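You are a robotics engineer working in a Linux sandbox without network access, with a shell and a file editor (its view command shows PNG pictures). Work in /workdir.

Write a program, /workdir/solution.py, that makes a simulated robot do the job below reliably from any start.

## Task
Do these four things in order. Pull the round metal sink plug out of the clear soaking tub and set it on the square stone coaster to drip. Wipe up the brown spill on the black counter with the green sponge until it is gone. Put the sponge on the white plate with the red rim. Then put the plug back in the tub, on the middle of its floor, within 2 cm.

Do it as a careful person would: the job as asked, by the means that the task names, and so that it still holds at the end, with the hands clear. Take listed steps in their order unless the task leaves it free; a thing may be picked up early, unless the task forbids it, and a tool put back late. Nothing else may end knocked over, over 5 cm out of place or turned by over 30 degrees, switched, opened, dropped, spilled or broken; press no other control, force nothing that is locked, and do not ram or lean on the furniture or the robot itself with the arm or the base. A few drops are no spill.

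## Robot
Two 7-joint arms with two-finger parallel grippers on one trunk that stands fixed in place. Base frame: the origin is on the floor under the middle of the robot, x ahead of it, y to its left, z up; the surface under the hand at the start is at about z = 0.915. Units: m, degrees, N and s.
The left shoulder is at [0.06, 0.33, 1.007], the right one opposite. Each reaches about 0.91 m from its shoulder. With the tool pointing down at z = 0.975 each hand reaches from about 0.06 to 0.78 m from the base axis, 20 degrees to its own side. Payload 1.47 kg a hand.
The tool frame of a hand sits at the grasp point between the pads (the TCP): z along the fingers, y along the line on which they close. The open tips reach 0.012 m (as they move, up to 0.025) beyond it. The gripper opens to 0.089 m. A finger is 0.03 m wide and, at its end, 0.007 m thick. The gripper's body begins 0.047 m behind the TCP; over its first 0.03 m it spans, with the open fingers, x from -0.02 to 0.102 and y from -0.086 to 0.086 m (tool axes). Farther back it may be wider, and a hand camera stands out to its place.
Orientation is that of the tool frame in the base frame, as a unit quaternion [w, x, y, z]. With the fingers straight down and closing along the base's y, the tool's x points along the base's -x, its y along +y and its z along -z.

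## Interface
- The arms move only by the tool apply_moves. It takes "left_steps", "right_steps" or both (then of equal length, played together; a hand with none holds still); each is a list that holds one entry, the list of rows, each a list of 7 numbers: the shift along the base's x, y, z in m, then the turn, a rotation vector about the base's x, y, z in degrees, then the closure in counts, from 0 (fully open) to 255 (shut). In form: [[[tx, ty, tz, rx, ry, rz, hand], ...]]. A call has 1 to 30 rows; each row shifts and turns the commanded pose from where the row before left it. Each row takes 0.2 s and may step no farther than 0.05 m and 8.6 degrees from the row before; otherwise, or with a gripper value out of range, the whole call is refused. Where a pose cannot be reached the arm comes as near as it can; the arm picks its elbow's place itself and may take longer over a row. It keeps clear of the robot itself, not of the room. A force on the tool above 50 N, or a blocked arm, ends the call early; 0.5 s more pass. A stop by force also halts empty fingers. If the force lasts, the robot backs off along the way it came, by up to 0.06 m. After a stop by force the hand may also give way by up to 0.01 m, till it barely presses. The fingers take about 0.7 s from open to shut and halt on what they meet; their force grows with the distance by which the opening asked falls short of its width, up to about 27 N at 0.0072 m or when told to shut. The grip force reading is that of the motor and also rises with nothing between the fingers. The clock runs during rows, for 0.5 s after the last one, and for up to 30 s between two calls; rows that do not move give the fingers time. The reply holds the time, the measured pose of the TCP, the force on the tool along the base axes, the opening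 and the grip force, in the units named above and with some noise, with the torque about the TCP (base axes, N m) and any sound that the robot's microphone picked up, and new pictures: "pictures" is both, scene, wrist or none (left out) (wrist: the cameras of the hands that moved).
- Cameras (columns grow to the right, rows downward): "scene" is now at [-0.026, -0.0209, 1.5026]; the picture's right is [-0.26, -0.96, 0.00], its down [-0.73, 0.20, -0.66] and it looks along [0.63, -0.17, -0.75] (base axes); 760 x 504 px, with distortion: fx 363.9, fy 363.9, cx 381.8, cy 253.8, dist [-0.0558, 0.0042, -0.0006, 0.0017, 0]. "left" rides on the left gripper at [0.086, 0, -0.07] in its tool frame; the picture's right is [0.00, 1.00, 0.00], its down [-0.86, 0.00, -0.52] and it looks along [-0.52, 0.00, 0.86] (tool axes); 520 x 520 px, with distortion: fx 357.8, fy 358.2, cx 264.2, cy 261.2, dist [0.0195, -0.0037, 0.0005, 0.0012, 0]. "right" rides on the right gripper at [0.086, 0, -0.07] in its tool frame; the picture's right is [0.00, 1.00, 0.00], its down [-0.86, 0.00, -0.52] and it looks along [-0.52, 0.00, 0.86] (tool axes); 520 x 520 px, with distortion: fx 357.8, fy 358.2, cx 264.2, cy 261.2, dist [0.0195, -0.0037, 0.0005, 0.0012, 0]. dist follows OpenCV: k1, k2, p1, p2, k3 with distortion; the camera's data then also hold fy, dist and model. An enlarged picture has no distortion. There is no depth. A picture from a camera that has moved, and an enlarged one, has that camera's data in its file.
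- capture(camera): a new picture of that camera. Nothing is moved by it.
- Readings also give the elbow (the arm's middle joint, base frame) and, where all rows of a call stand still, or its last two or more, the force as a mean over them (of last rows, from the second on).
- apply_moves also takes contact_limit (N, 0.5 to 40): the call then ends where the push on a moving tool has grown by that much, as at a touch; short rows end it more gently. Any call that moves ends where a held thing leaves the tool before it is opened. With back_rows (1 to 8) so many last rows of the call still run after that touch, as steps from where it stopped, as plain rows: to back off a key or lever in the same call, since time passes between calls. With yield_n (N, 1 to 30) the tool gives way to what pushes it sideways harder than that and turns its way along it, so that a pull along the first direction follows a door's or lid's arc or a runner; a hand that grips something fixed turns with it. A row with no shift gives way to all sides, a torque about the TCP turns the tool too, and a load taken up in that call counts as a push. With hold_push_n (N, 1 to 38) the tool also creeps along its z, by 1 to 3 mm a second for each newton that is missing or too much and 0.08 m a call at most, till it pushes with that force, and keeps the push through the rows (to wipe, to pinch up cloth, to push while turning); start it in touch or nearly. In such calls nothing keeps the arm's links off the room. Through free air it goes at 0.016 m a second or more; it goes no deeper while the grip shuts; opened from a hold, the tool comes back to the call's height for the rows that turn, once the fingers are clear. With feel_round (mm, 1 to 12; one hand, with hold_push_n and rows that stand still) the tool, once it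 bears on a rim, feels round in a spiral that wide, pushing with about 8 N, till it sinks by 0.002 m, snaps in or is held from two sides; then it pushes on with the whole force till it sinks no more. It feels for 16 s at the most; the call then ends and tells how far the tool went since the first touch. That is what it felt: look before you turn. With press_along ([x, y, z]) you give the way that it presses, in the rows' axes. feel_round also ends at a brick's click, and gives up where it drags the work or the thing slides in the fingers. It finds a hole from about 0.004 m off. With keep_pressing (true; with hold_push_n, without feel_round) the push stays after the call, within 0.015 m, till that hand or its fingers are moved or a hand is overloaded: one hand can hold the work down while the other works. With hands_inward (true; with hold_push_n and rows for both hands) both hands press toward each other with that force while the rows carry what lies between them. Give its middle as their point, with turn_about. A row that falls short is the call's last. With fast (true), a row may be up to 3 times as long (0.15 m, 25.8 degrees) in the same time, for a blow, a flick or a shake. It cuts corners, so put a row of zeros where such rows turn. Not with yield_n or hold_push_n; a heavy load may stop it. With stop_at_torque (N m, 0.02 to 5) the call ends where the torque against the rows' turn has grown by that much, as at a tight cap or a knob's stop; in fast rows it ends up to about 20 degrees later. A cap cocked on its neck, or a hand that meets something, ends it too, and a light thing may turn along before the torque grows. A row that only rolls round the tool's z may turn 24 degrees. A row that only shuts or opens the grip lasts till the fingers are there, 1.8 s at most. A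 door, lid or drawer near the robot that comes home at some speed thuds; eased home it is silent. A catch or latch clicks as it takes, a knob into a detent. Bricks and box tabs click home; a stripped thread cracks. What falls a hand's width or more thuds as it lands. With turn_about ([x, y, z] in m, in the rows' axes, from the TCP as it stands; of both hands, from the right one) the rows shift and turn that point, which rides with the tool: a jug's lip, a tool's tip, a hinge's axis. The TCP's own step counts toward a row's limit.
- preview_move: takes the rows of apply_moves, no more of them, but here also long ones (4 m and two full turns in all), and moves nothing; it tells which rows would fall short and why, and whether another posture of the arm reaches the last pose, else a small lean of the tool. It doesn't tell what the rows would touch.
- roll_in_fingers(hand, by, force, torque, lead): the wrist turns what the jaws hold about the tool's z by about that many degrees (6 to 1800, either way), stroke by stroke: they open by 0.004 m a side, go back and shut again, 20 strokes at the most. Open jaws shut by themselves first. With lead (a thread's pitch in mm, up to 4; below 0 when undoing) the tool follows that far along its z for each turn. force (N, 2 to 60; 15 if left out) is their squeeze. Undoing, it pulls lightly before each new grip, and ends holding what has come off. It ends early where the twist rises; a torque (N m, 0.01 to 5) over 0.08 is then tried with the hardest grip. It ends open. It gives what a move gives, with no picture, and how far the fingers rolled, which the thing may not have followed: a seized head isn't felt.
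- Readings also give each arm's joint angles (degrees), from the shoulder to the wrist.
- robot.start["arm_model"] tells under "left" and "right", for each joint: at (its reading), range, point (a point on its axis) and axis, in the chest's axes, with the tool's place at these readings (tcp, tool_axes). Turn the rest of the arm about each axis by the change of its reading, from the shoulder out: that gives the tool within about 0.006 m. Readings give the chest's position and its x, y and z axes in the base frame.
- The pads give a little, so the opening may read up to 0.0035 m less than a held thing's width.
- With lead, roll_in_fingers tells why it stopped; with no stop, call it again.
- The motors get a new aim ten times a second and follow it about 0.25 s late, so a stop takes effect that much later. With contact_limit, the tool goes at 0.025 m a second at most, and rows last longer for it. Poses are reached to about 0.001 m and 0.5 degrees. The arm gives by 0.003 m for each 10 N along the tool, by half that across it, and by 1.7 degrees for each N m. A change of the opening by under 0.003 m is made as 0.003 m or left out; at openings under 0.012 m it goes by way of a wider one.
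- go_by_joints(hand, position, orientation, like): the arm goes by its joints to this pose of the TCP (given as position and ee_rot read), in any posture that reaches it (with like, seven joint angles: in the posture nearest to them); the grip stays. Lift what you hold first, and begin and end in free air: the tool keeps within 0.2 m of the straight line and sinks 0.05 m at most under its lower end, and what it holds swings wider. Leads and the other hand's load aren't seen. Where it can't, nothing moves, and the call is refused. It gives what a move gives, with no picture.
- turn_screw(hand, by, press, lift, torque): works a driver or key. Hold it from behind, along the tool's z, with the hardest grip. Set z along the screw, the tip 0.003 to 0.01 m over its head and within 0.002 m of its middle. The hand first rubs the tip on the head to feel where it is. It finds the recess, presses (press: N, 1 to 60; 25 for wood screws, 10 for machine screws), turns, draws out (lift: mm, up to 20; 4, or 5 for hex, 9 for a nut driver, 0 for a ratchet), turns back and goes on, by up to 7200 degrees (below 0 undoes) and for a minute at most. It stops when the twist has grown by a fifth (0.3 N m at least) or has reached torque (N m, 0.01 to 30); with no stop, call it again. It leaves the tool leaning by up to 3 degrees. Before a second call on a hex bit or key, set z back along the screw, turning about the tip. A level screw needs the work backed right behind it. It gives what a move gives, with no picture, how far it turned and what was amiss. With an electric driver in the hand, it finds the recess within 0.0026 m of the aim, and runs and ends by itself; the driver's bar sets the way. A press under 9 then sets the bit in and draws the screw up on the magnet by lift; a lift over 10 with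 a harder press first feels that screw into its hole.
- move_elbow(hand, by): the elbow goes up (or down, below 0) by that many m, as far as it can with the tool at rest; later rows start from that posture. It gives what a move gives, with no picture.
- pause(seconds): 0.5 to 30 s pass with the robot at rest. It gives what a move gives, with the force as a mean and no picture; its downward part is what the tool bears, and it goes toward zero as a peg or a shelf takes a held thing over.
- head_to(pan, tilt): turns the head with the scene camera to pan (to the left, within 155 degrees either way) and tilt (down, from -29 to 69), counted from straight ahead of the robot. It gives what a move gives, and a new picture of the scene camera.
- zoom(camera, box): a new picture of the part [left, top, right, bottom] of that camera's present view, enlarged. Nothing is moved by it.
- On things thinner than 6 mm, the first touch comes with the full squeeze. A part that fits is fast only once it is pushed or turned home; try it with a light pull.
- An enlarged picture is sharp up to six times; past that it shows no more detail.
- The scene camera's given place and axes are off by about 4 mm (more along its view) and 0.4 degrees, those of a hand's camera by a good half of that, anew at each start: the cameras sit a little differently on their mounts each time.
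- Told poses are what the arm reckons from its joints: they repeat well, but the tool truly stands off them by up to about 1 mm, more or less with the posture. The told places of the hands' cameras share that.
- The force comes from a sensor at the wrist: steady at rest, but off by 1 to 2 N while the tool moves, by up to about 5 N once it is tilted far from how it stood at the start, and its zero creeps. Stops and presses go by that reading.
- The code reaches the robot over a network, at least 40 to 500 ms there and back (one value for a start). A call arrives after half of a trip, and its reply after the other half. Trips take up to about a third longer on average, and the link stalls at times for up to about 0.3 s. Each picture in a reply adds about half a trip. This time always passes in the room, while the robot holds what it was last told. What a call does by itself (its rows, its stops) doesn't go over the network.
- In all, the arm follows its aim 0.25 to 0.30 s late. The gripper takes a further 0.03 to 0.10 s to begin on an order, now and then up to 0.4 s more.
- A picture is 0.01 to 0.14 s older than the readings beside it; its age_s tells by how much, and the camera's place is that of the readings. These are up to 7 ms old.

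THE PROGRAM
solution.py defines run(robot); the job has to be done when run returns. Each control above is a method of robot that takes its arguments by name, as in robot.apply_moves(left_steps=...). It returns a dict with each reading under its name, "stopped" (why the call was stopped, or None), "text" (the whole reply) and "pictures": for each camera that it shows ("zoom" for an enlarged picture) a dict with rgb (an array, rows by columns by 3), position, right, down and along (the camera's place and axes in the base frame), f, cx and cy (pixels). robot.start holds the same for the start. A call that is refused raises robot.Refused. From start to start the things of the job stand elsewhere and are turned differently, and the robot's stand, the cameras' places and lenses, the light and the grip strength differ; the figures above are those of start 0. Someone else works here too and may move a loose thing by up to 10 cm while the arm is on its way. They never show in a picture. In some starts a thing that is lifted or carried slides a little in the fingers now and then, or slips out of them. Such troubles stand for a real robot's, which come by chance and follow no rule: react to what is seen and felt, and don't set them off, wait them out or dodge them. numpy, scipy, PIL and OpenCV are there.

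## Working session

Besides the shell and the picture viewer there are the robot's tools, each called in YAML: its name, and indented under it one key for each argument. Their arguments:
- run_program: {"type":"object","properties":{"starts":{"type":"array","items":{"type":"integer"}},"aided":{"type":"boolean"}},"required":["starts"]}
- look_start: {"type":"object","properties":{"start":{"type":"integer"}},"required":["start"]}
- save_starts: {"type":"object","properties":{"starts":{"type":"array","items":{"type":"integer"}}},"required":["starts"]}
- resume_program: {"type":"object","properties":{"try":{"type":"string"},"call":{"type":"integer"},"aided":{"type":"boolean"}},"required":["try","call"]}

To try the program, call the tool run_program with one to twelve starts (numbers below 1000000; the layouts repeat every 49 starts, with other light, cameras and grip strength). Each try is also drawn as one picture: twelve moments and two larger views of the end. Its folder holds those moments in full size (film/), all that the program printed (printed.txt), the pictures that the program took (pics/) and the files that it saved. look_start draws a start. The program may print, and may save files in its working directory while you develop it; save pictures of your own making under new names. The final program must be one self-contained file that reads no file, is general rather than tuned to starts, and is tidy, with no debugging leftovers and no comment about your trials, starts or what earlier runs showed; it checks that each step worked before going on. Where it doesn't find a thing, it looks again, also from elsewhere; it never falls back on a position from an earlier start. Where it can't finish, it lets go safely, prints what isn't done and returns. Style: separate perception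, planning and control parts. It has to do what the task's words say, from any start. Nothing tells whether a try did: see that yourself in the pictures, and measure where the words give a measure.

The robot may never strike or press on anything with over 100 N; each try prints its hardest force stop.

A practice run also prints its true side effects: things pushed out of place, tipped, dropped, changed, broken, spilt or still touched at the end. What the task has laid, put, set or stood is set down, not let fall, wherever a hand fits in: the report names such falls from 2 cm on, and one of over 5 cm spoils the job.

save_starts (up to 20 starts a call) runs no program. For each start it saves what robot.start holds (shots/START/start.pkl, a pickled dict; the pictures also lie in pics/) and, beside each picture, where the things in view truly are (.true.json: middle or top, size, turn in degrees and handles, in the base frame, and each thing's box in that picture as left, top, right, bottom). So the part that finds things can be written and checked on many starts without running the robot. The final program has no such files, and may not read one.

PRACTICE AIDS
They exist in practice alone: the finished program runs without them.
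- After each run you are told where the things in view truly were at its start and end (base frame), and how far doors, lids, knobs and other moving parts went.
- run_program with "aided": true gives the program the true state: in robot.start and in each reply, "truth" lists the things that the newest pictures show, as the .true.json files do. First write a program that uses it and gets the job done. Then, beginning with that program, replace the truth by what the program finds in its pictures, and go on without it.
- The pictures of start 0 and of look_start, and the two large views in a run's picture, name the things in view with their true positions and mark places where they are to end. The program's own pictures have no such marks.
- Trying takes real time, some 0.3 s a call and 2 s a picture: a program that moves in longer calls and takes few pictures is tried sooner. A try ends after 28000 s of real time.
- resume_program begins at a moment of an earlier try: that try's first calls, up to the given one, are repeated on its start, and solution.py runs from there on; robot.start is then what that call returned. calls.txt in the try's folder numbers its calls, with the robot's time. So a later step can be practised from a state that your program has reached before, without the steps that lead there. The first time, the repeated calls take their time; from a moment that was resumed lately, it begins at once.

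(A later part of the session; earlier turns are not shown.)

```bash
cd /workdir; ls; ls dev src; wc -l src/*; cat dev/build.sh; cat src/p0_head.py src/p1_perc.py
```

```text
dev
pics
runs
shots
solution.py
src
start0
dev:
build.sh
col.py
kin.py
lib.py
lint.py
m1.png
m2.png
m3.png
meas.py
meas2.py
mont.py
prog.py
rep.py
rv.py
showv.py
summ.py
t_film.py
t_film2.py
t_mess.py
t_scene.py
t_terr.py
t_terr2.py
vis.py
wrap.py

src:
p0_head.py
p1_perc.py
p2_plan.py
p3_ctrl.py
   48 src/p0_head.py
  376 src/p1_perc.py
  258 src/p2_plan.py
  570 src/p3_ctrl.py
 1252 total
#!/bin/bash
cd /workdir; cat src/p[0-9]_*.py > dev/prog.py
if [ "$1" = dev ]; then cat dev/prog.py dev/wrap.py > solution.py; fi
if [ "$1" = final ]; then cp dev/prog.py solution.py; fi
"""Plug onto the coaster, wipe up the spill, sponge onto the plate, plug back into the tub.

Perception: pictures are flattened onto horizontal planes and matched with shape models.
Planning:   hand poses within reach, low carrying routes, wiping strokes that spare the neighbours.
Control:    guarded moves, and the four steps, each checked and repeated where it did not work.
"""
from collections import namedtuple
from dataclasses import dataclass, field, replace

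import cv2
import numpy as np
from scipy import ndimage, sparse
from scipy.sparse.csgraph import dijkstra
from scipy.spatial.transform import Rotation

COUNTER_Z = 0.915
WORK_LOW, WORK_HIGH = (0.10, -0.62), (0.98, 0.52)
TRACE = 0.01    # less than this share of a puddle's brown does not show

# Sizes of the things (m); heights count from the thing's own foot.
PLUG_RADIUS, PLUG_HEIGHT, KNOB_RADIUS, KNOB_HEIGHT = 0.034, 0.027, 0.0105, 0.021
TUB_SIZE, TUB_HEIGHT, TUB_FLOOR = (0.140, 0.110), 0.060, 0.004
COASTER_SIZE, COASTER_HEIGHT = (0.096, 0.096), 0.009
SPONGE_SIZE, SPONGE_HEIGHT = (0.096, 0.060), 0.030
PLATE_RADIUS, PLATE_HEIGHT, PLATE_FLOOR = 0.095, 0.020, 0.006


def unit(degrees):
    return np.array([np.cos(np.radians(degrees)), np.sin(np.radians(degrees))])


def turned(points, degrees):
    c, s = unit(degrees)
    return np.asarray(points, float) @ np.array([[c, s], [-s, c]])


def bearing(vector):
    return np.degrees(np.arctan2(vector[1], vector[0]))


def distance(a, b):
    return float(np.linalg.norm(np.asarray(a)[:2] - np.asarray(b)[:2]))


def ramp(value, zero, one):
    return np.clip((value - zero) / (one - zero), 0.0, 1.0)


# ======================================================================================
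# Perception
# ======================================================================================

class Chart:
    """A raster over the counter: rows run along x, columns along y."""

    def __init__(self, low, high, cell):
        self.low, self.cell = np.array(low, float), cell
        axes = [np.arange(a, b + cell / 2, cell) for a, b in zip(low, high)]
        self.xy = np.stack(np.meshgrid(*axes, indexing="ij"), axis=-1)
        self.shape = self.xy.shape[:2]

    @classmethod
    def around(cls, centre, half, cell):
        half = np.ceil(half / cell) * cell
        return cls(np.asarray(centre) - half, np.asarray(centre) + half, cell)

    def index(self, xy):
        cells = np.round((np.asarray(xy) - self.low) / self.cell).astype(int)
        cells = np.clip(cells, 0, np.array(self.shape) - 1)
        return cells[..., 0], cells[..., 1]

    def gap_to(self, mask):
        """Distance from each cell to the nearest cell of the mask."""
        if not mask.any():
            return np.full(self.shape, np.inf)
        return ndimage.distance_transform_edt(~mask) * self.cell


class View:
    """One picture with its camera; `blockers` are convex point sets that hide what lies behind."""

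    def __init__(self, picture, blockers=()):
        self.camera = picture
        self.position = np.asarray(picture["position"], float)
        self.rgb = np.asarray(picture["rgb"], np.float32)
        self.clear = np.ones(self.rgb.shape[:2], np.float32)
        for points in blockers:
            pixels = project(picture, points, distort=False)
            pixels = np.clip(pixels[np.isfinite(pixels).all(axis=1)], -2e4, 2e4)
            if len(pixels) > 2:
                cv2.fillConvexPoly(self.clear, cv2.convexHull(pixels.astype(np.int32)), 0.0)

    def flatten(self, chart, z):
        """The picture as it falls on the level plane at z, and which cells it shows."""
        points = np.dstack([chart.xy, np.full(chart.shape, z)])
        pixels = np.nan_to_num(project(self.camera, points), nan=-9.0).astype(np.float32)
        middle = points[chart.shape[0] // 2, chart.shape[1] // 2]
        pixels_per_cell = chart.cell * self.camera["f"] / np.linalg.norm(middle - self.position)
        rgb = cv2.GaussianBlur(self.rgb, (0, 0), max(0.5, 0.35 * pixels_per_cell))
        flat = cv2.remap(rgb, pixels, None, cv2.INTER_LINEAR, borderMode=cv2.BORDER_REPLICATE)
        return flat, cv2.remap(self.clear, pixels, None, cv2.INTER_LINEAR) > 0.99

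    def shows(self, thing):
        chart = Chart.around(thing.xy, MODELS[thing.name].radius, 0.005)
        return self.flatten(chart, thing.foot)[1][thing.gap(chart.xy) < 0].mean() > 0.8


def project(camera, points, distort=True):
    """Pixels of base-frame points; NaN for those behind the camera."""
    offset = np.asarray(points, float) - np.asarray(camera["position"])
    depth = offset @ np.asarray(camera["along"])
    depth = np.where(depth > 0.005, depth, np.nan)
    x = offset @ np.asarray(camera["right"]) / depth
    y = offset @ np.asarray(camera["down"]) / depth
    if distort and camera.get("dist") is not None:
        k1, k2, p1, p2, k3 = camera["dist"]
        r2 = x * x + y * y
        gain = np.where(r2 < 3.0, 1 + k1 * r2 + k2 * r2 ** 2 + k3 * r2 ** 3, np.nan)
        x, y = (x * gain + 2 * p1 * x * y + p2 * (r2 + 2 * x * x),
                y * gain + 2 * p2 * x * y + p1 * (r2 + 2 * y * y))
    return np.stack([camera["f"] * x + camera["cx"],
                     camera.get("fy", camera["f"]) * y + camera["cy"]], axis=-1)


# ---- Colours: each gives 0..1 for how well a cell fits ----

def warmth(rgb):
    """Saturation toward red, and hue from red (0) to yellow (1)."""
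    r, g, b = np.moveaxis(rgb, -1, 0)
    return (r - b) / (r + 1), (g - b) / np.maximum(r - b, 1)


def green(rgb):
    r, g, b = np.moveaxis(rgb, -1, 0)
    return ramp((g - np.maximum(r, b)) / (g + 1), 0.05, 0.14) * ramp(g, 28, 45)


def red(rgb):
    saturation, hue = warmth(rgb)
    return ramp(saturation, 0.15, 0.30) * ramp(hue, 0.36, 0.24) * ramp(rgb[..., 0], 55, 80)


def white(rgb):
    return ramp(rgb.min(axis=-1), 90, 130) * ramp(warmth(rgb)[0], 0.42, 0.33)


def tan(rgb):
    saturation, hue = warmth(rgb)
    return (ramp(saturation, 0.12, 0.22) * ramp(saturation, 0.60, 0.50)
            * ramp(hue, 0.28, 0.38) * ramp(rgb[..., 0], 100, 140))


def brown(rgb):
    saturation, hue = warmth(rgb)
    return (ramp(saturation, 0.12, 0.24) * ramp(hue, 0.25, 0.35) * ramp(hue, 0.95, 0.80)
            * ramp(rgb[..., 0] - rgb[..., 2], 25, 45))


def blue(rgb):
    r, g, b = np.moveaxis(rgb, -1, 0)
    return ramp((b - r) / (b + 15), 0.02, 0.25) * ramp(b - g, -2, 6)


def edge_field(rgb):
    """Edge direction as a doubled angle, so that dark-on-light and light-on-dark count alike."""
    level = cv2.GaussianBlur(np.log(rgb + 25), (0, 0), 0.8)
    dx, dy = np.gradient(level, axis=(0, 1))
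    xx, yy, xy = (dx * dx).sum(-1), (dy * dy).sum(-1), (dx * dy).sum(-1)
    strength = xx + yy + 0.05 ** 2
    return (xx - yy) / strength, 2 * xy / strength


# ---- Shapes, as signed distances (negative inside) ----

def disc(radius):
    return lambda p: np.linalg.norm(p, axis=-1) - radius


def box(size, corner=0.0):
    def signed(p):
        q = np.abs(p) - (np.asarray(size) / 2 - corner)
        return np.linalg.norm(np.maximum(q, 0), axis=-1) + np.minimum(q.max(axis=-1), 0) - corner
    return signed


Edge = namedtuple("Edge", "weight shape height")
Tint = namedtuple("Tint", "weight shape heights colour inner outer")  # colour within a band of the shape
Model = namedtuple("Model", "outline height radius symmetry least features")

MODELS = {
    "plug": Model(disc(PLUG_RADIUS), PLUG_HEIGHT, 0.04, 0, 0.40, [
        Edge(0.35, disc(PLUG_RADIUS), 0.003),
        Edge(0.30, disc(0.0273), 0.0055),
        Edge(0.35, disc(KNOB_RADIUS), 0.019)]),
    "tub": Model(box(TUB_SIZE, 0.01), TUB_HEIGHT, 0.10, 180, 0.30, [
        Edge(0.35, box((0.138, 0.108), 0.016), 0.059),
        Edge(0.30, box((0.134, 0.104), 0.004), 0.023),
        Edge(0.10, box((0.136, 0.106), 0.004), 0.0),
        Tint(0.25, box((0.134, 0.104)), (0.023,), blue, -0.02, -0.002),
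        Tint(-0.25, box((0.134, 0.104)), (0.002, 0.055), blue, 0.006, 0.016)]),
    "coaster": Model(box(COASTER_SIZE), COASTER_HEIGHT, 0.09, 90, 0.50, [
        Edge(0.50, box(COASTER_SIZE), COASTER_HEIGHT),
        Tint(0.50, box(COASTER_SIZE), (COASTER_HEIGHT,), tan, -0.012, -0.002),
        Tint(-0.50, box(COASTER_SIZE), (0.0, COASTER_HEIGHT), tan, 0.003, 0.013)]),
    "sponge": Model(box(SPONGE_SIZE, 0.005), SPONGE_HEIGHT, 0.08, 180, 0.55, [
        Tint(0.50, box(SPONGE_SIZE, 0.005), (0.006, 0.028), green, -0.05, -0.001),
        Tint(0.50, box(SPONGE_SIZE, 0.005), (0.006, 0.028), green, -0.008, -0.001),
        Tint(-1.0, box(SPONGE_SIZE, 0.005), (0.006, 0.028), green, 0.001, 0.010)]),
    "plate": Model(disc(PLATE_RADIUS), PLATE_HEIGHT, 0.11, 0, 0.50, [
        Edge(0.30, disc(PLATE_RADIUS), 0.019),
        Tint(0.40, disc(0.085), (0.017,), red, -0.003, 0.003),
        Tint(0.30, disc(0.070), (0.012,), white, -0.008, 0.003),
        Tint(-0.40, disc(0.070), (0.012,), red, -0.008, 0.003)]),
}


@dataclass
class Thing:
    name: str
    xy: np.ndarray
    yaw: float       # of the long side
    foot: float      # z of what it stands on
    score: float

    def gap(self, points):
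        """Distance of points from its outline, negative inside."""
        return MODELS[self.name].outline(turned(np.asarray(points) - self.xy, -self.yaw))


def feature_layers(view, chart, feature, foot):
    """What a view holds for one feature: its evidence layers, and where they are valid."""
    if isinstance(feature, Edge):
        rgb, seen = view.flatten(chart, foot + feature.height)
        seen = ndimage.binary_erosion(seen, iterations=2)
        return [layer * seen for layer in edge_field(rgb)], seen
    flats = [view.flatten(chart, foot + height) for height in feature.heights]
    seen = np.all([seen for _, seen in flats], axis=0)
    return [np.min([feature.colour(rgb) for rgb, _ in flats], axis=0) * seen], seen


def feature_kernels(feature, radius, yaw, cell):
    """The kernels to go with a feature's layers, and the feature's own weighting of cells."""
    signed = feature.shape(turned(Chart.around((0, 0), radius, cell).xy, -yaw))
    if isinstance(feature, Tint):
        cover = ramp(signed - feature.inner, -cell / 2, cell / 2) * ramp(feature.outer - signed, -cell / 2, cell / 2)
        cover /= cover.sum()
        return [cover], cover
    cover = ramp(np.abs(signed), cell, 0)
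    cover /= cover.sum()
    dx, dy = np.gradient(signed)
    normal = 2 * np.arctan2(dy, dx)
    return [cover * np.cos(normal), cover * np.sin(normal)], cover


def correlate(layer, kernel):
    return cv2.filter2D(layer.astype(np.float32), -1, kernel.astype(np.float32), borderType=cv2.BORDER_CONSTANT)


def best_match(view, name, foot, low, high, cell, yaws):
    model = MODELS[name]
    chart = Chart(np.asarray(low) - model.radius, np.asarray(high) + model.radius, cell)
    outside = ((chart.xy < low) | (chart.xy > high)).any(axis=-1)
    evidence = [feature_layers(view, chart, feature, foot) for feature in model.features]
    best = None
    for yaw in yaws:
        score = np.zeros(chart.shape)
        for feature, (layers, seen) in zip(model.features, evidence):
            kernels, cover = feature_kernels(feature, model.radius, yaw, cell)
            fit = sum(correlate(layer, kernel) for layer, kernel in zip(layers, kernels))
            score += feature.weight * fit / np.maximum(correlate(seen, cover), 0.55)
        score[outside] = -1
        peak = np.unravel_index(score.argmax(), chart.shape)
        if best is None or score[peak] > best.score:
            best = Thing(name, chart.xy[peak], yaw, foot, float(score[peak]))
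    return best


def find(view, name, near=None, within=0.13, foot=COUNTER_Z):
    """The thing as the view shows it, near a place or anywhere on the counter, or None."""
    model = MODELS[name]
    low, high = (WORK_LOW, WORK_HIGH) if near is None else (near - within, near + within)
    cell = 0.0015 if name == "plug" else 0.003
    rough = best_match(view, name, foot, low, high, cell, np.arange(0, max(model.symmetry, 1), 7.5))
    yaws = rough.yaw + np.arange(-6, 6.1, 1.5) if model.symmetry else [0.0]
    fine = best_match(view, name, foot, rough.xy - 0.008, rough.xy + 0.008, cell / 2, yaws)
    fine.score = max(fine.score, rough.score)
    return fine if fine.score >= model.least else None


def find_moved(view, last):
    """The thing at a new place, if the view fits that clearly better than its last place; else None."""
    if not view.shows(last):
        return None
    stayed = best_match(view, last.name, last.foot, last.xy - 0.003, last.xy + 0.003, 0.0015, [last.yaw])
    thing = find(view, last.name, last.xy, foot=last.foot)
    return thing if thing and thing.score > stayed.score + 0.1 else None


def regions(mask):
    labels, count = ndimage.label(mask)
    return [labels == k for k in range(1, count + 1)]


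def covered_by(view, chart, things, margin):
    """Cells of the counter that the things stand on or hide from this view."""
    covered = np.zeros(chart.shape, bool)
    for thing in things:
        top = thing.foot + MODELS[thing.name].height
        for z in np.linspace(COUNTER_Z, top, 6):
            share = (z - COUNTER_Z) / (view.position[2] - COUNTER_Z)
            covered |= thing.gap(chart.xy + share * (view.position[:2] - chart.xy)) < margin
    return covered


def find_spill(view, chart, things):
    """Points of the largest brown puddle that lies free on the counter, or None."""
    rgb, seen = view.flatten(chart, COUNTER_Z)
    wet = (brown(rgb) > 0.5) & seen & ~covered_by(view, chart, things, 0.008)
    wet = ndimage.binary_fill_holes(ndimage.binary_closing(wet))
    saturation, hue = warmth(rgb)
    best, best_fit = None, 0.0
    for region in regions(ndimage.binary_opening(wet, iterations=max(1, round(0.003 / chart.cell)))):
        points = chart.xy[region]
        area = len(points) * chart.cell ** 2
        if not 0.001 < area < 0.02 or np.ptp(points, axis=0).max() > 0.2:
            continue
        gap = chart.gap_to(region)
        around = (gap > 0.008) & (gap < 0.03) & seen & ~covered_by(view, chart, things, 0.008)
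        alone = np.mean((rgb[around][:, 0] < 60) | (saturation[around] < 0.2)) if around.any() else 0.0
        fit = (alone ** 2 * ramp(area, 0.0, 0.004) * ramp(abs(np.median(hue[region]) - 0.48), 0.22, 0.08)
               * ramp(np.percentile(saturation[region], 90), 0.1, 0.45) * ramp(np.median(rgb[region][:, 0]), 70, 110))
        if fit > max(best_fit, 0.2):
            best, best_fit = points, fit
    return best


def browner(rgb, other, valid):
    """By what share of a puddle's tint one picture is browner than another, exposure and shadows aside."""
    if valid.sum() < 200:
        return np.zeros(valid.shape)
    rgb, other = (cv2.GaussianBlur(picture, (0, 0), 1.5) for picture in (rgb, other))
    terms = np.dstack([other, other[..., 1] ** 2 / 255, np.ones(valid.shape)])
    alike = valid
    for _ in range(4):
        change = rgb - terms @ np.linalg.lstsq(terms[alike], rgb[alike], rcond=None)[0]
        size = np.linalg.norm(change, axis=-1)
        alike = valid & (size <= 2.5 * np.median(size[valid]))
    excess = change[..., 0] - change[..., 2] - 0.7 * np.abs(change[..., 1])
    plain = ndimage.binary_opening(valid & (excess > max(2.0, 3 * np.median(size[valid]))))
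    return plain * np.minimum(excess / 100, 1.0)


@dataclass
class Terrain:
    """The counter: how far each cell lies inside its edge, and where unnamed things stand."""
    chart: Chart
    inside: np.ndarray
    clutter: np.ndarray


def map_terrain(view, things, spill):
    chart = Chart(WORK_LOW, WORK_HIGH, 0.005)
    rgb, seen = view.flatten(chart, COUNTER_Z)
    saturation = warmth(rgb)[0]
    level = rgb.max(axis=-1)
    plate = next(thing for thing in things if thing.name == "plate")
    cream = np.median(saturation[plate.gap(chart.xy) < -0.03])
    dark = (level < 85) & (np.ptp(rgb, axis=-1) < 24)
    glare = (saturation < cream - 0.02) & (green(rgb) < 0.5)
    known = covered_by(view, chart, things, 0.012)
    known[chart.index(spill)] = True
    bare = ndimage.binary_opening((dark | glare) & seen, iterations=2)
    bare = max(regions(bare), key=np.sum)
    counter = np.zeros(chart.shape, np.uint8)
    cv2.fillConvexPoly(counter, cv2.convexHull(np.argwhere(bare)[:, ::-1].astype(np.int32)), 1)
    inside = chart.gap_to(counter == 0)
    clutter = ~(dark | glare | known) & seen & (inside > 0.03)
    clutter = ndimage.binary_opening(ndimage.binary_closing(clutter), iterations=2)
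    for region in regions(clutter):
        clutter[region] = region.sum() * chart.cell ** 2 > 0.0015
    return Terrain(chart, inside, clutter)


class Mess:
    """What may be left of the spill: `dirt` falls where the sponge rubs and rises where brown is seen."""

    def __init__(self, spill):
        self.middle = spill.mean(axis=0)
        self.chart = Chart.around(self.middle, 0.20, 0.002)
        self.puddles = np.zeros(self.chart.shape, bool)
        self.puddles[self.chart.index(spill)] = True
        self.dirt = self.spread(self.puddles, 0.022)
        self.clean = self.last = None
        self.rounds = 0

    def area(self, cells):
        return cells.sum() * self.chart.cell ** 2

    def spread(self, cells, margin):
        """The cells, and less so those that the sponge may push liquid onto."""
        gap = self.chart.gap_to(cells)
        return np.where(gap < 0.004, 1.0, 0.2 * (gap < margin))

    def wiped(self, wipe):
        self.dirt = wipe.left
        self.rounds += 1

    def inspect(self, view, things):
        """Adds puddles, smears on what was clean, and a tenth of what the last round took up."""
        rgb, seen = view.flatten(self.chart, COUNTER_Z)
        near = np.linalg.norm(self.chart.xy - self.middle, axis=-1) < 0.14
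        valid = seen & near & ~covered_by(view, self.chart, things, 0.010)
        self.puddles = ndimage.binary_opening(valid & (brown(rgb) > 0.5), np.ones((2, 2)))
        self.dirt = np.maximum(self.dirt, self.spread(self.puddles, 0.012))
        if self.last is None:
            self.clean = rgb, valid & (self.chart.gap_to(self.puddles) > 0.008)
        else:
            smeared = browner(rgb, self.clean[0], valid & self.clean[1])
            taken = browner(self.last[0], rgb, valid & self.last[1])
            self.dirt = np.maximum(self.dirt, ndimage.maximum_filter(np.maximum(smeared, 0.1 * taken), 5))
        self.last = rgb, valid

    def gone(self):
        return not self.puddles.any() and self.area(self.dirt > TRACE) < 1e-4
```

```bash
cd /workdir; cat src/p2_plan.py
```

```text
# ======================================================================================
# Planning
# ======================================================================================

SIDE = {"left": 1, "right": -1}
SHOULDER = {hand: np.array([0.06, 0.33 * side, 1.007]) for hand, side in SIDE.items()}
WRIST_BACK, WRIST_ASIDE = 0.247, 0.076     # place of the wrist's middle from the TCP
SPAN_LEAST, SPAN_MOST = 0.29, 0.638        # easy range from shoulder to wrist
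LEAN_MOST = 36.0
FULL_OPENING, FINGER_HALF_WIDTH = 0.0888, 0.015
CLUTTER_HEIGHT = 0.07
CARRY_GAP = 0.024                          # under a load; enough for it to sag in the fingers
FADE_LENGTH = 0.055                        # rubbing this far leaves a third of a film


@dataclass
class Pose:
    """`facing` is the bearing of the hand's camera side; `lean` (degrees, x and y) tips the fingers from plumb."""
    position: np.ndarray
    facing: float
    lean: np.ndarray = field(default_factory=lambda: np.zeros(2))

    @property
    def axes(self):
        tip = Rotation.from_rotvec([self.lean[1], -self.lean[0], 0], degrees=True)
        return (tip * Rotation.from_euler("xz", [180, self.facing], degrees=True)).as_matrix()

    def to_base(self, points):
        return np.asarray(points) @ self.axes.T + self.position

    def to_tool(self, points):
        return (np.asarray(points) - self.position) @ self.axes

    def backed(self, by):
        return replace(self, position=self.position - by * self.axes[:, 2])

    def raised(self, by):
        return replace(self, position=self.position + [0, 0, by])

    def toward(self, other, share):
        return Pose(self.position + share * (other.position - self.position),
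                    self.facing + share * (other.facing - self.facing),
                    self.lean + share * (other.lean - self.lean))


def outward(hand, xy):
    return bearing(np.asarray(xy)[:2] - SHOULDER[hand][:2])


def nearest_turn(angle, to, period=360.0):
    return to + (angle - to + period / 2) % period - period / 2


def span(hand, pose):
    """Distance from the shoulder to the wrist."""
    along = pose.axes[:, 2]
    arm = pose.position - WRIST_BACK * along - SHOULDER[hand]
    axial = arm @ along
    return np.hypot(axial, np.linalg.norm(arm - axial * along) - WRIST_ASIDE)


def leaned_to_reach(hand, pose):
    """The pose, with the fingers leaning away from the shoulder as far as the reach calls for."""
    step = 0.5 * unit(outward(hand, pose.position))
    while span(hand, pose) > SPAN_MOST and np.linalg.norm(pose.lean) < LEAN_MOST:
        pose = replace(pose, lean=pose.lean + step)
    return pose


def lean_needed(hand, xy, z):
    return float(np.linalg.norm(leaned_to_reach(hand, Pose(np.array([*xy, z]), 0.0)).lean))


def strain(hand, places, z):
    """How awkward it is for a hand to work at all of these places."""
    lean = max(lean_needed(hand, xy, z) for xy in places)
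    nearest = min(span(hand, Pose(np.array([*xy, z]), 0.0, lean * unit(outward(hand, xy)))) for xy in places)
    return lean + 400 * max(0.0, SPAN_LEAST - nearest)


def tip_reach(opening):
    """How far the fingertips stand beyond the TCP."""
    return np.interp(opening, [0.0, 0.02, 0.033, 0.047, 0.061, 0.075, 0.089],
                     [0.0245, 0.025, 0.0246, 0.0232, 0.0204, 0.017, 0.012])


def finger_points(opening):
    """Convex outlines of the two fingers, in tool axes."""
    inner, tip = opening / 2 - 0.002, tip_reach(opening) + 0.002
    profile = [(inner, tip), (inner + 0.013, tip), (inner, -0.05), (inner + 0.05, -0.05), (inner + 0.025, -0.005)]
    return [np.array([(x, side * y, z) for x in (-0.018, 0.018) for y, z in profile]) for side in (-1, 1)]


def prism(xy, low, high):
    return np.array([(*point, z) for point in xy for z in (low, high)])


def plug_grasp(hand, plug, lean):
    """Fingers on both sides of the knob, their tips just clear of the disc."""
    facing = outward(hand, plug.xy)
    pose = Pose(np.array([*plug.xy, plug.foot + KNOB_HEIGHT]), facing, lean * unit(facing))
    cos, sin = unit(lean)
    return pose.backed(tip_reach(0.02) - (KNOB_HEIGHT - 0.0085 - FINGER_HALF_WIDTH * sin) / cos)


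def sponge_grasp(hand, sponge):
    """Fingers across the middle of the sponge, the camera rather to the arm's own side; leaning only to reach."""
    facing = nearest_turn(sponge.yaw, outward(hand, sponge.xy) + 30 * SIDE[hand], 180.0)
    pose = leaned_to_reach(hand, Pose(np.array([*sponge.xy, sponge.foot + 0.032]), facing))
    tips = [(x, y * (opening / 2 + 0.007), tip_reach(opening)) for opening in (0.045, 0.06, 0.075)
            for x in (-FINGER_HALF_WIDTH, FINGER_HALF_WIDTH) for y in (-1, 1)]
    pose = pose.raised(max(0.0, sponge.foot + 0.002 - pose.to_base(tips)[:, 2].min()))
    back = (pose.position[2] - sponge.foot - SPONGE_HEIGHT / 2) * np.radians(pose.lean)
    return replace(pose, position=pose.position - [*back, 0])


@dataclass
class Load:
    """A thing in a hand, in tool axes."""
    name: str
    hand: str
    foot: np.ndarray      # middle of its underside
    hull: np.ndarray
    lean: np.ndarray      # the hand's lean, seen from its facing, that keeps the thing level
    radius: float

    @classmethod
    def taken(cls, hand, thing, pose):
        if thing.name == "plug":
            outline, height, radius = [PLUG_RADIUS * unit(a) for a in range(0, 360, 30)], 0.006, PLUG_RADIUS
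        else:
            corners = np.array([(1, 1), (1, -1), (-1, -1), (-1, 1)]) * SPONGE_SIZE / 2
            outline, height, radius = turned(corners, thing.yaw), SPONGE_HEIGHT, np.hypot(*SPONGE_SIZE) / 2
        hull = prism(thing.xy + outline, thing.foot, thing.foot + height)
        return cls(thing.name, hand, pose.to_tool([*thing.xy, thing.foot]), pose.to_tool(hull),
                   turned(pose.lean, -pose.facing), radius)

    def place(self, pose):
        """Where the thing is with the hand at this pose, and the z of its lowest point."""
        return pose.to_base(self.foot)[:2], pose.to_base(self.hull)[:, 2].min()

    def pose_at(self, xy, z, facing):
        """The hand's pose that brings the thing over xy, with its lowest point at z."""
        pose = Pose(np.array([*xy, z]), facing, turned(self.lean, facing))
        for _ in range(3):
            at, lowest = self.place(pose)
            pose = replace(pose, position=pose.position + [*(xy - at), z - lowest])
            pose = leaned_to_reach(self.hand, pose)
        return pose


def support_z(things, xy):
    """Height of what a thing at xy stands on."""
    floors = {"tub": TUB_FLOOR, "coaster": COASTER_HEIGHT, "plate": PLATE_FLOOR}
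    under = [floors[t.name] for t in things if t.name in floors and t.gap(xy) < 0]
    return COUNTER_Z + max(under, default=0.0)


def resampled(path, step):
    path = np.asarray(path, float)
    along = np.concatenate([[0], np.cumsum(np.linalg.norm(np.diff(path, axis=0), axis=1))])
    marks = np.linspace(0, along[-1], max(2, int(np.ceil(along[-1] / step)) + 1))
    return np.stack([np.interp(marks, along, column) for column in path.T], axis=-1)


def height_map(terrain, things, radius):
    """For each place of a load of this radius, the top of whatever would be under it."""
    top = np.where(terrain.chart.gap_to(terrain.clutter) < radius, COUNTER_Z + CLUTTER_HEIGHT, COUNTER_Z)
    for thing in things:
        near = thing.gap(terrain.chart.xy) < radius
        top[near] = np.maximum(top[near], thing.foot + MODELS[thing.name].height)
    return top


def plan_route(terrain, things, radius, start, goal):
    """Points (x, y, z of the load's underside) of a low way that avoids tall things and the counter's edge."""
    chart = terrain.chart
    top = height_map(terrain, things, radius + 0.015)
    roomy = ndimage.uniform_filter(top, 7) - COUNTER_Z
    cost = 1 + 60 * (top - COUNTER_Z + roomy) + 8 * ramp(terrain.inside, 0.10, 0.0)
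    number = np.arange(cost.size).reshape(chart.shape)
    links = []
    for di, dj in [(0, 1), (1, -1), (1, 0), (1, 1), (1, 2), (1, -2), (2, 1), (2, -1)]:
        here = number[:-2, 2:-2].ravel()
        there = here + di * chart.shape[1] + dj
        links.append((np.hypot(di, dj) * (cost.flat[here] + cost.flat[there]), here, there))
    weights, heres, theres = map(np.concatenate, zip(*links))
    graph = sparse.csr_matrix((weights, (heres, theres)), shape=(cost.size, cost.size))
    before = dijkstra(graph, False, number[chart.index(goal)], True)[1]
    path, node = [start], before[number[chart.index(start)]]
    while node >= 0:
        path.append(chart.xy.reshape(-1, 2)[node])
        node = before[node]
    path = resampled(path + [goal], 0.005)
    path[1:-1] = ndimage.uniform_filter1d(path, 5, axis=0, mode="nearest")[1:-1]
    z = top[chart.index(path)] + CARRY_GAP
    return np.column_stack([path, ndimage.maximum_filter1d(z, 11, mode="nearest")])


def free_spot(terrain, things, spill, near, hands):
    """The nearest bare place for the sponge where these hands can take it with plumb fingers."""
    chart = terrain.chart
    wet = np.zeros(chart.shape, bool)
    wet[chart.index(spill)] = True
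    fit = (height_map(terrain, things, 0.085) <= COUNTER_Z) & (terrain.inside > 0.09) & (chart.gap_to(wet) > 0.06)
    for hand in hands:
        out = np.linalg.norm(chart.xy - SHOULDER[hand][:2], axis=-1)
        fit &= (out > 0.30) & (out < 0.655)
    places = chart.xy[fit]
    return places[np.linalg.norm(places - near, axis=1).argmin()] if len(places) else None


Wipe = namedtuple("Wipe", "facing path left")


def plan_wipe(chart, dirt, low_blocks, tall_blocks, facings):
    """The zigzag, over all facings, that leaves the least of `dirt`; it skirts what is blocked."""
    local = Chart.around((0, 0), 0.08, chart.cell).xy
    points = chart.xy[dirt >= min(TRACE / 2, dirt.max())]
    best, least = None, np.inf
    for facing in facings:
        sole = box(SPONGE_SIZE)(turned(local, -facing))
        knuckles = box((0.04, 0.11))(turned(local, -facing))
        barred = (correlate(low_blocks | tall_blocks, sole < 0.001) + correlate(tall_blocks, knuckles < 0)) > 0.5
        if barred.all():
            continue
        nearest = ndimage.distance_transform_edt(barred, return_distances=False, return_indices=True)
        path = zigzag(points, facing)
        if chart.gap_to(barred)[chart.index(path[0])] > chart.gap_to(barred)[chart.index(path[-1])]:
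            path = path[::-1]
        for _ in range(5):
            path = resampled(path, 0.004)
            cells = chart.index(path)
            path = np.where(barred[cells][:, None], chart.xy[nearest[0][cells], nearest[1][cells]], path)
        travel = np.zeros(chart.shape)
        np.add.at(travel, chart.index(path[1:]), np.linalg.norm(np.diff(path, axis=0), axis=1))
        left = dirt * np.exp(-correlate(travel, sole < -0.003) / FADE_LENGTH)
        badness = left.sum() + 0.002 * dirt.sum() * abs(facing - facings[0]) / 90
        if badness < least:
            best, least = Wipe(facing, path, left), badness
    return best


def zigzag(points, facing):
    """Overlapping lanes along the sponge's length that cover the points."""
    along, across = turned(points, -facing).T
    low, high = across.min() + 0.008, across.max() - 0.008
    middle = (low + high) / 2
    half = max((high - low) / 2, 0.008)
    path = []
    for k, lane in enumerate(np.linspace(middle - half, middle + half, int(np.ceil(2 * half / 0.022)) + 1)):
        under = along[np.abs(across - lane) < SPONGE_SIZE[1] / 2]
        if len(under):
            ends = [(under.min() - 0.012, lane), (under.max() + 0.012, lane)]
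            path += ends[::-1] if k % 2 else ends
    return turned(path, facing)
```

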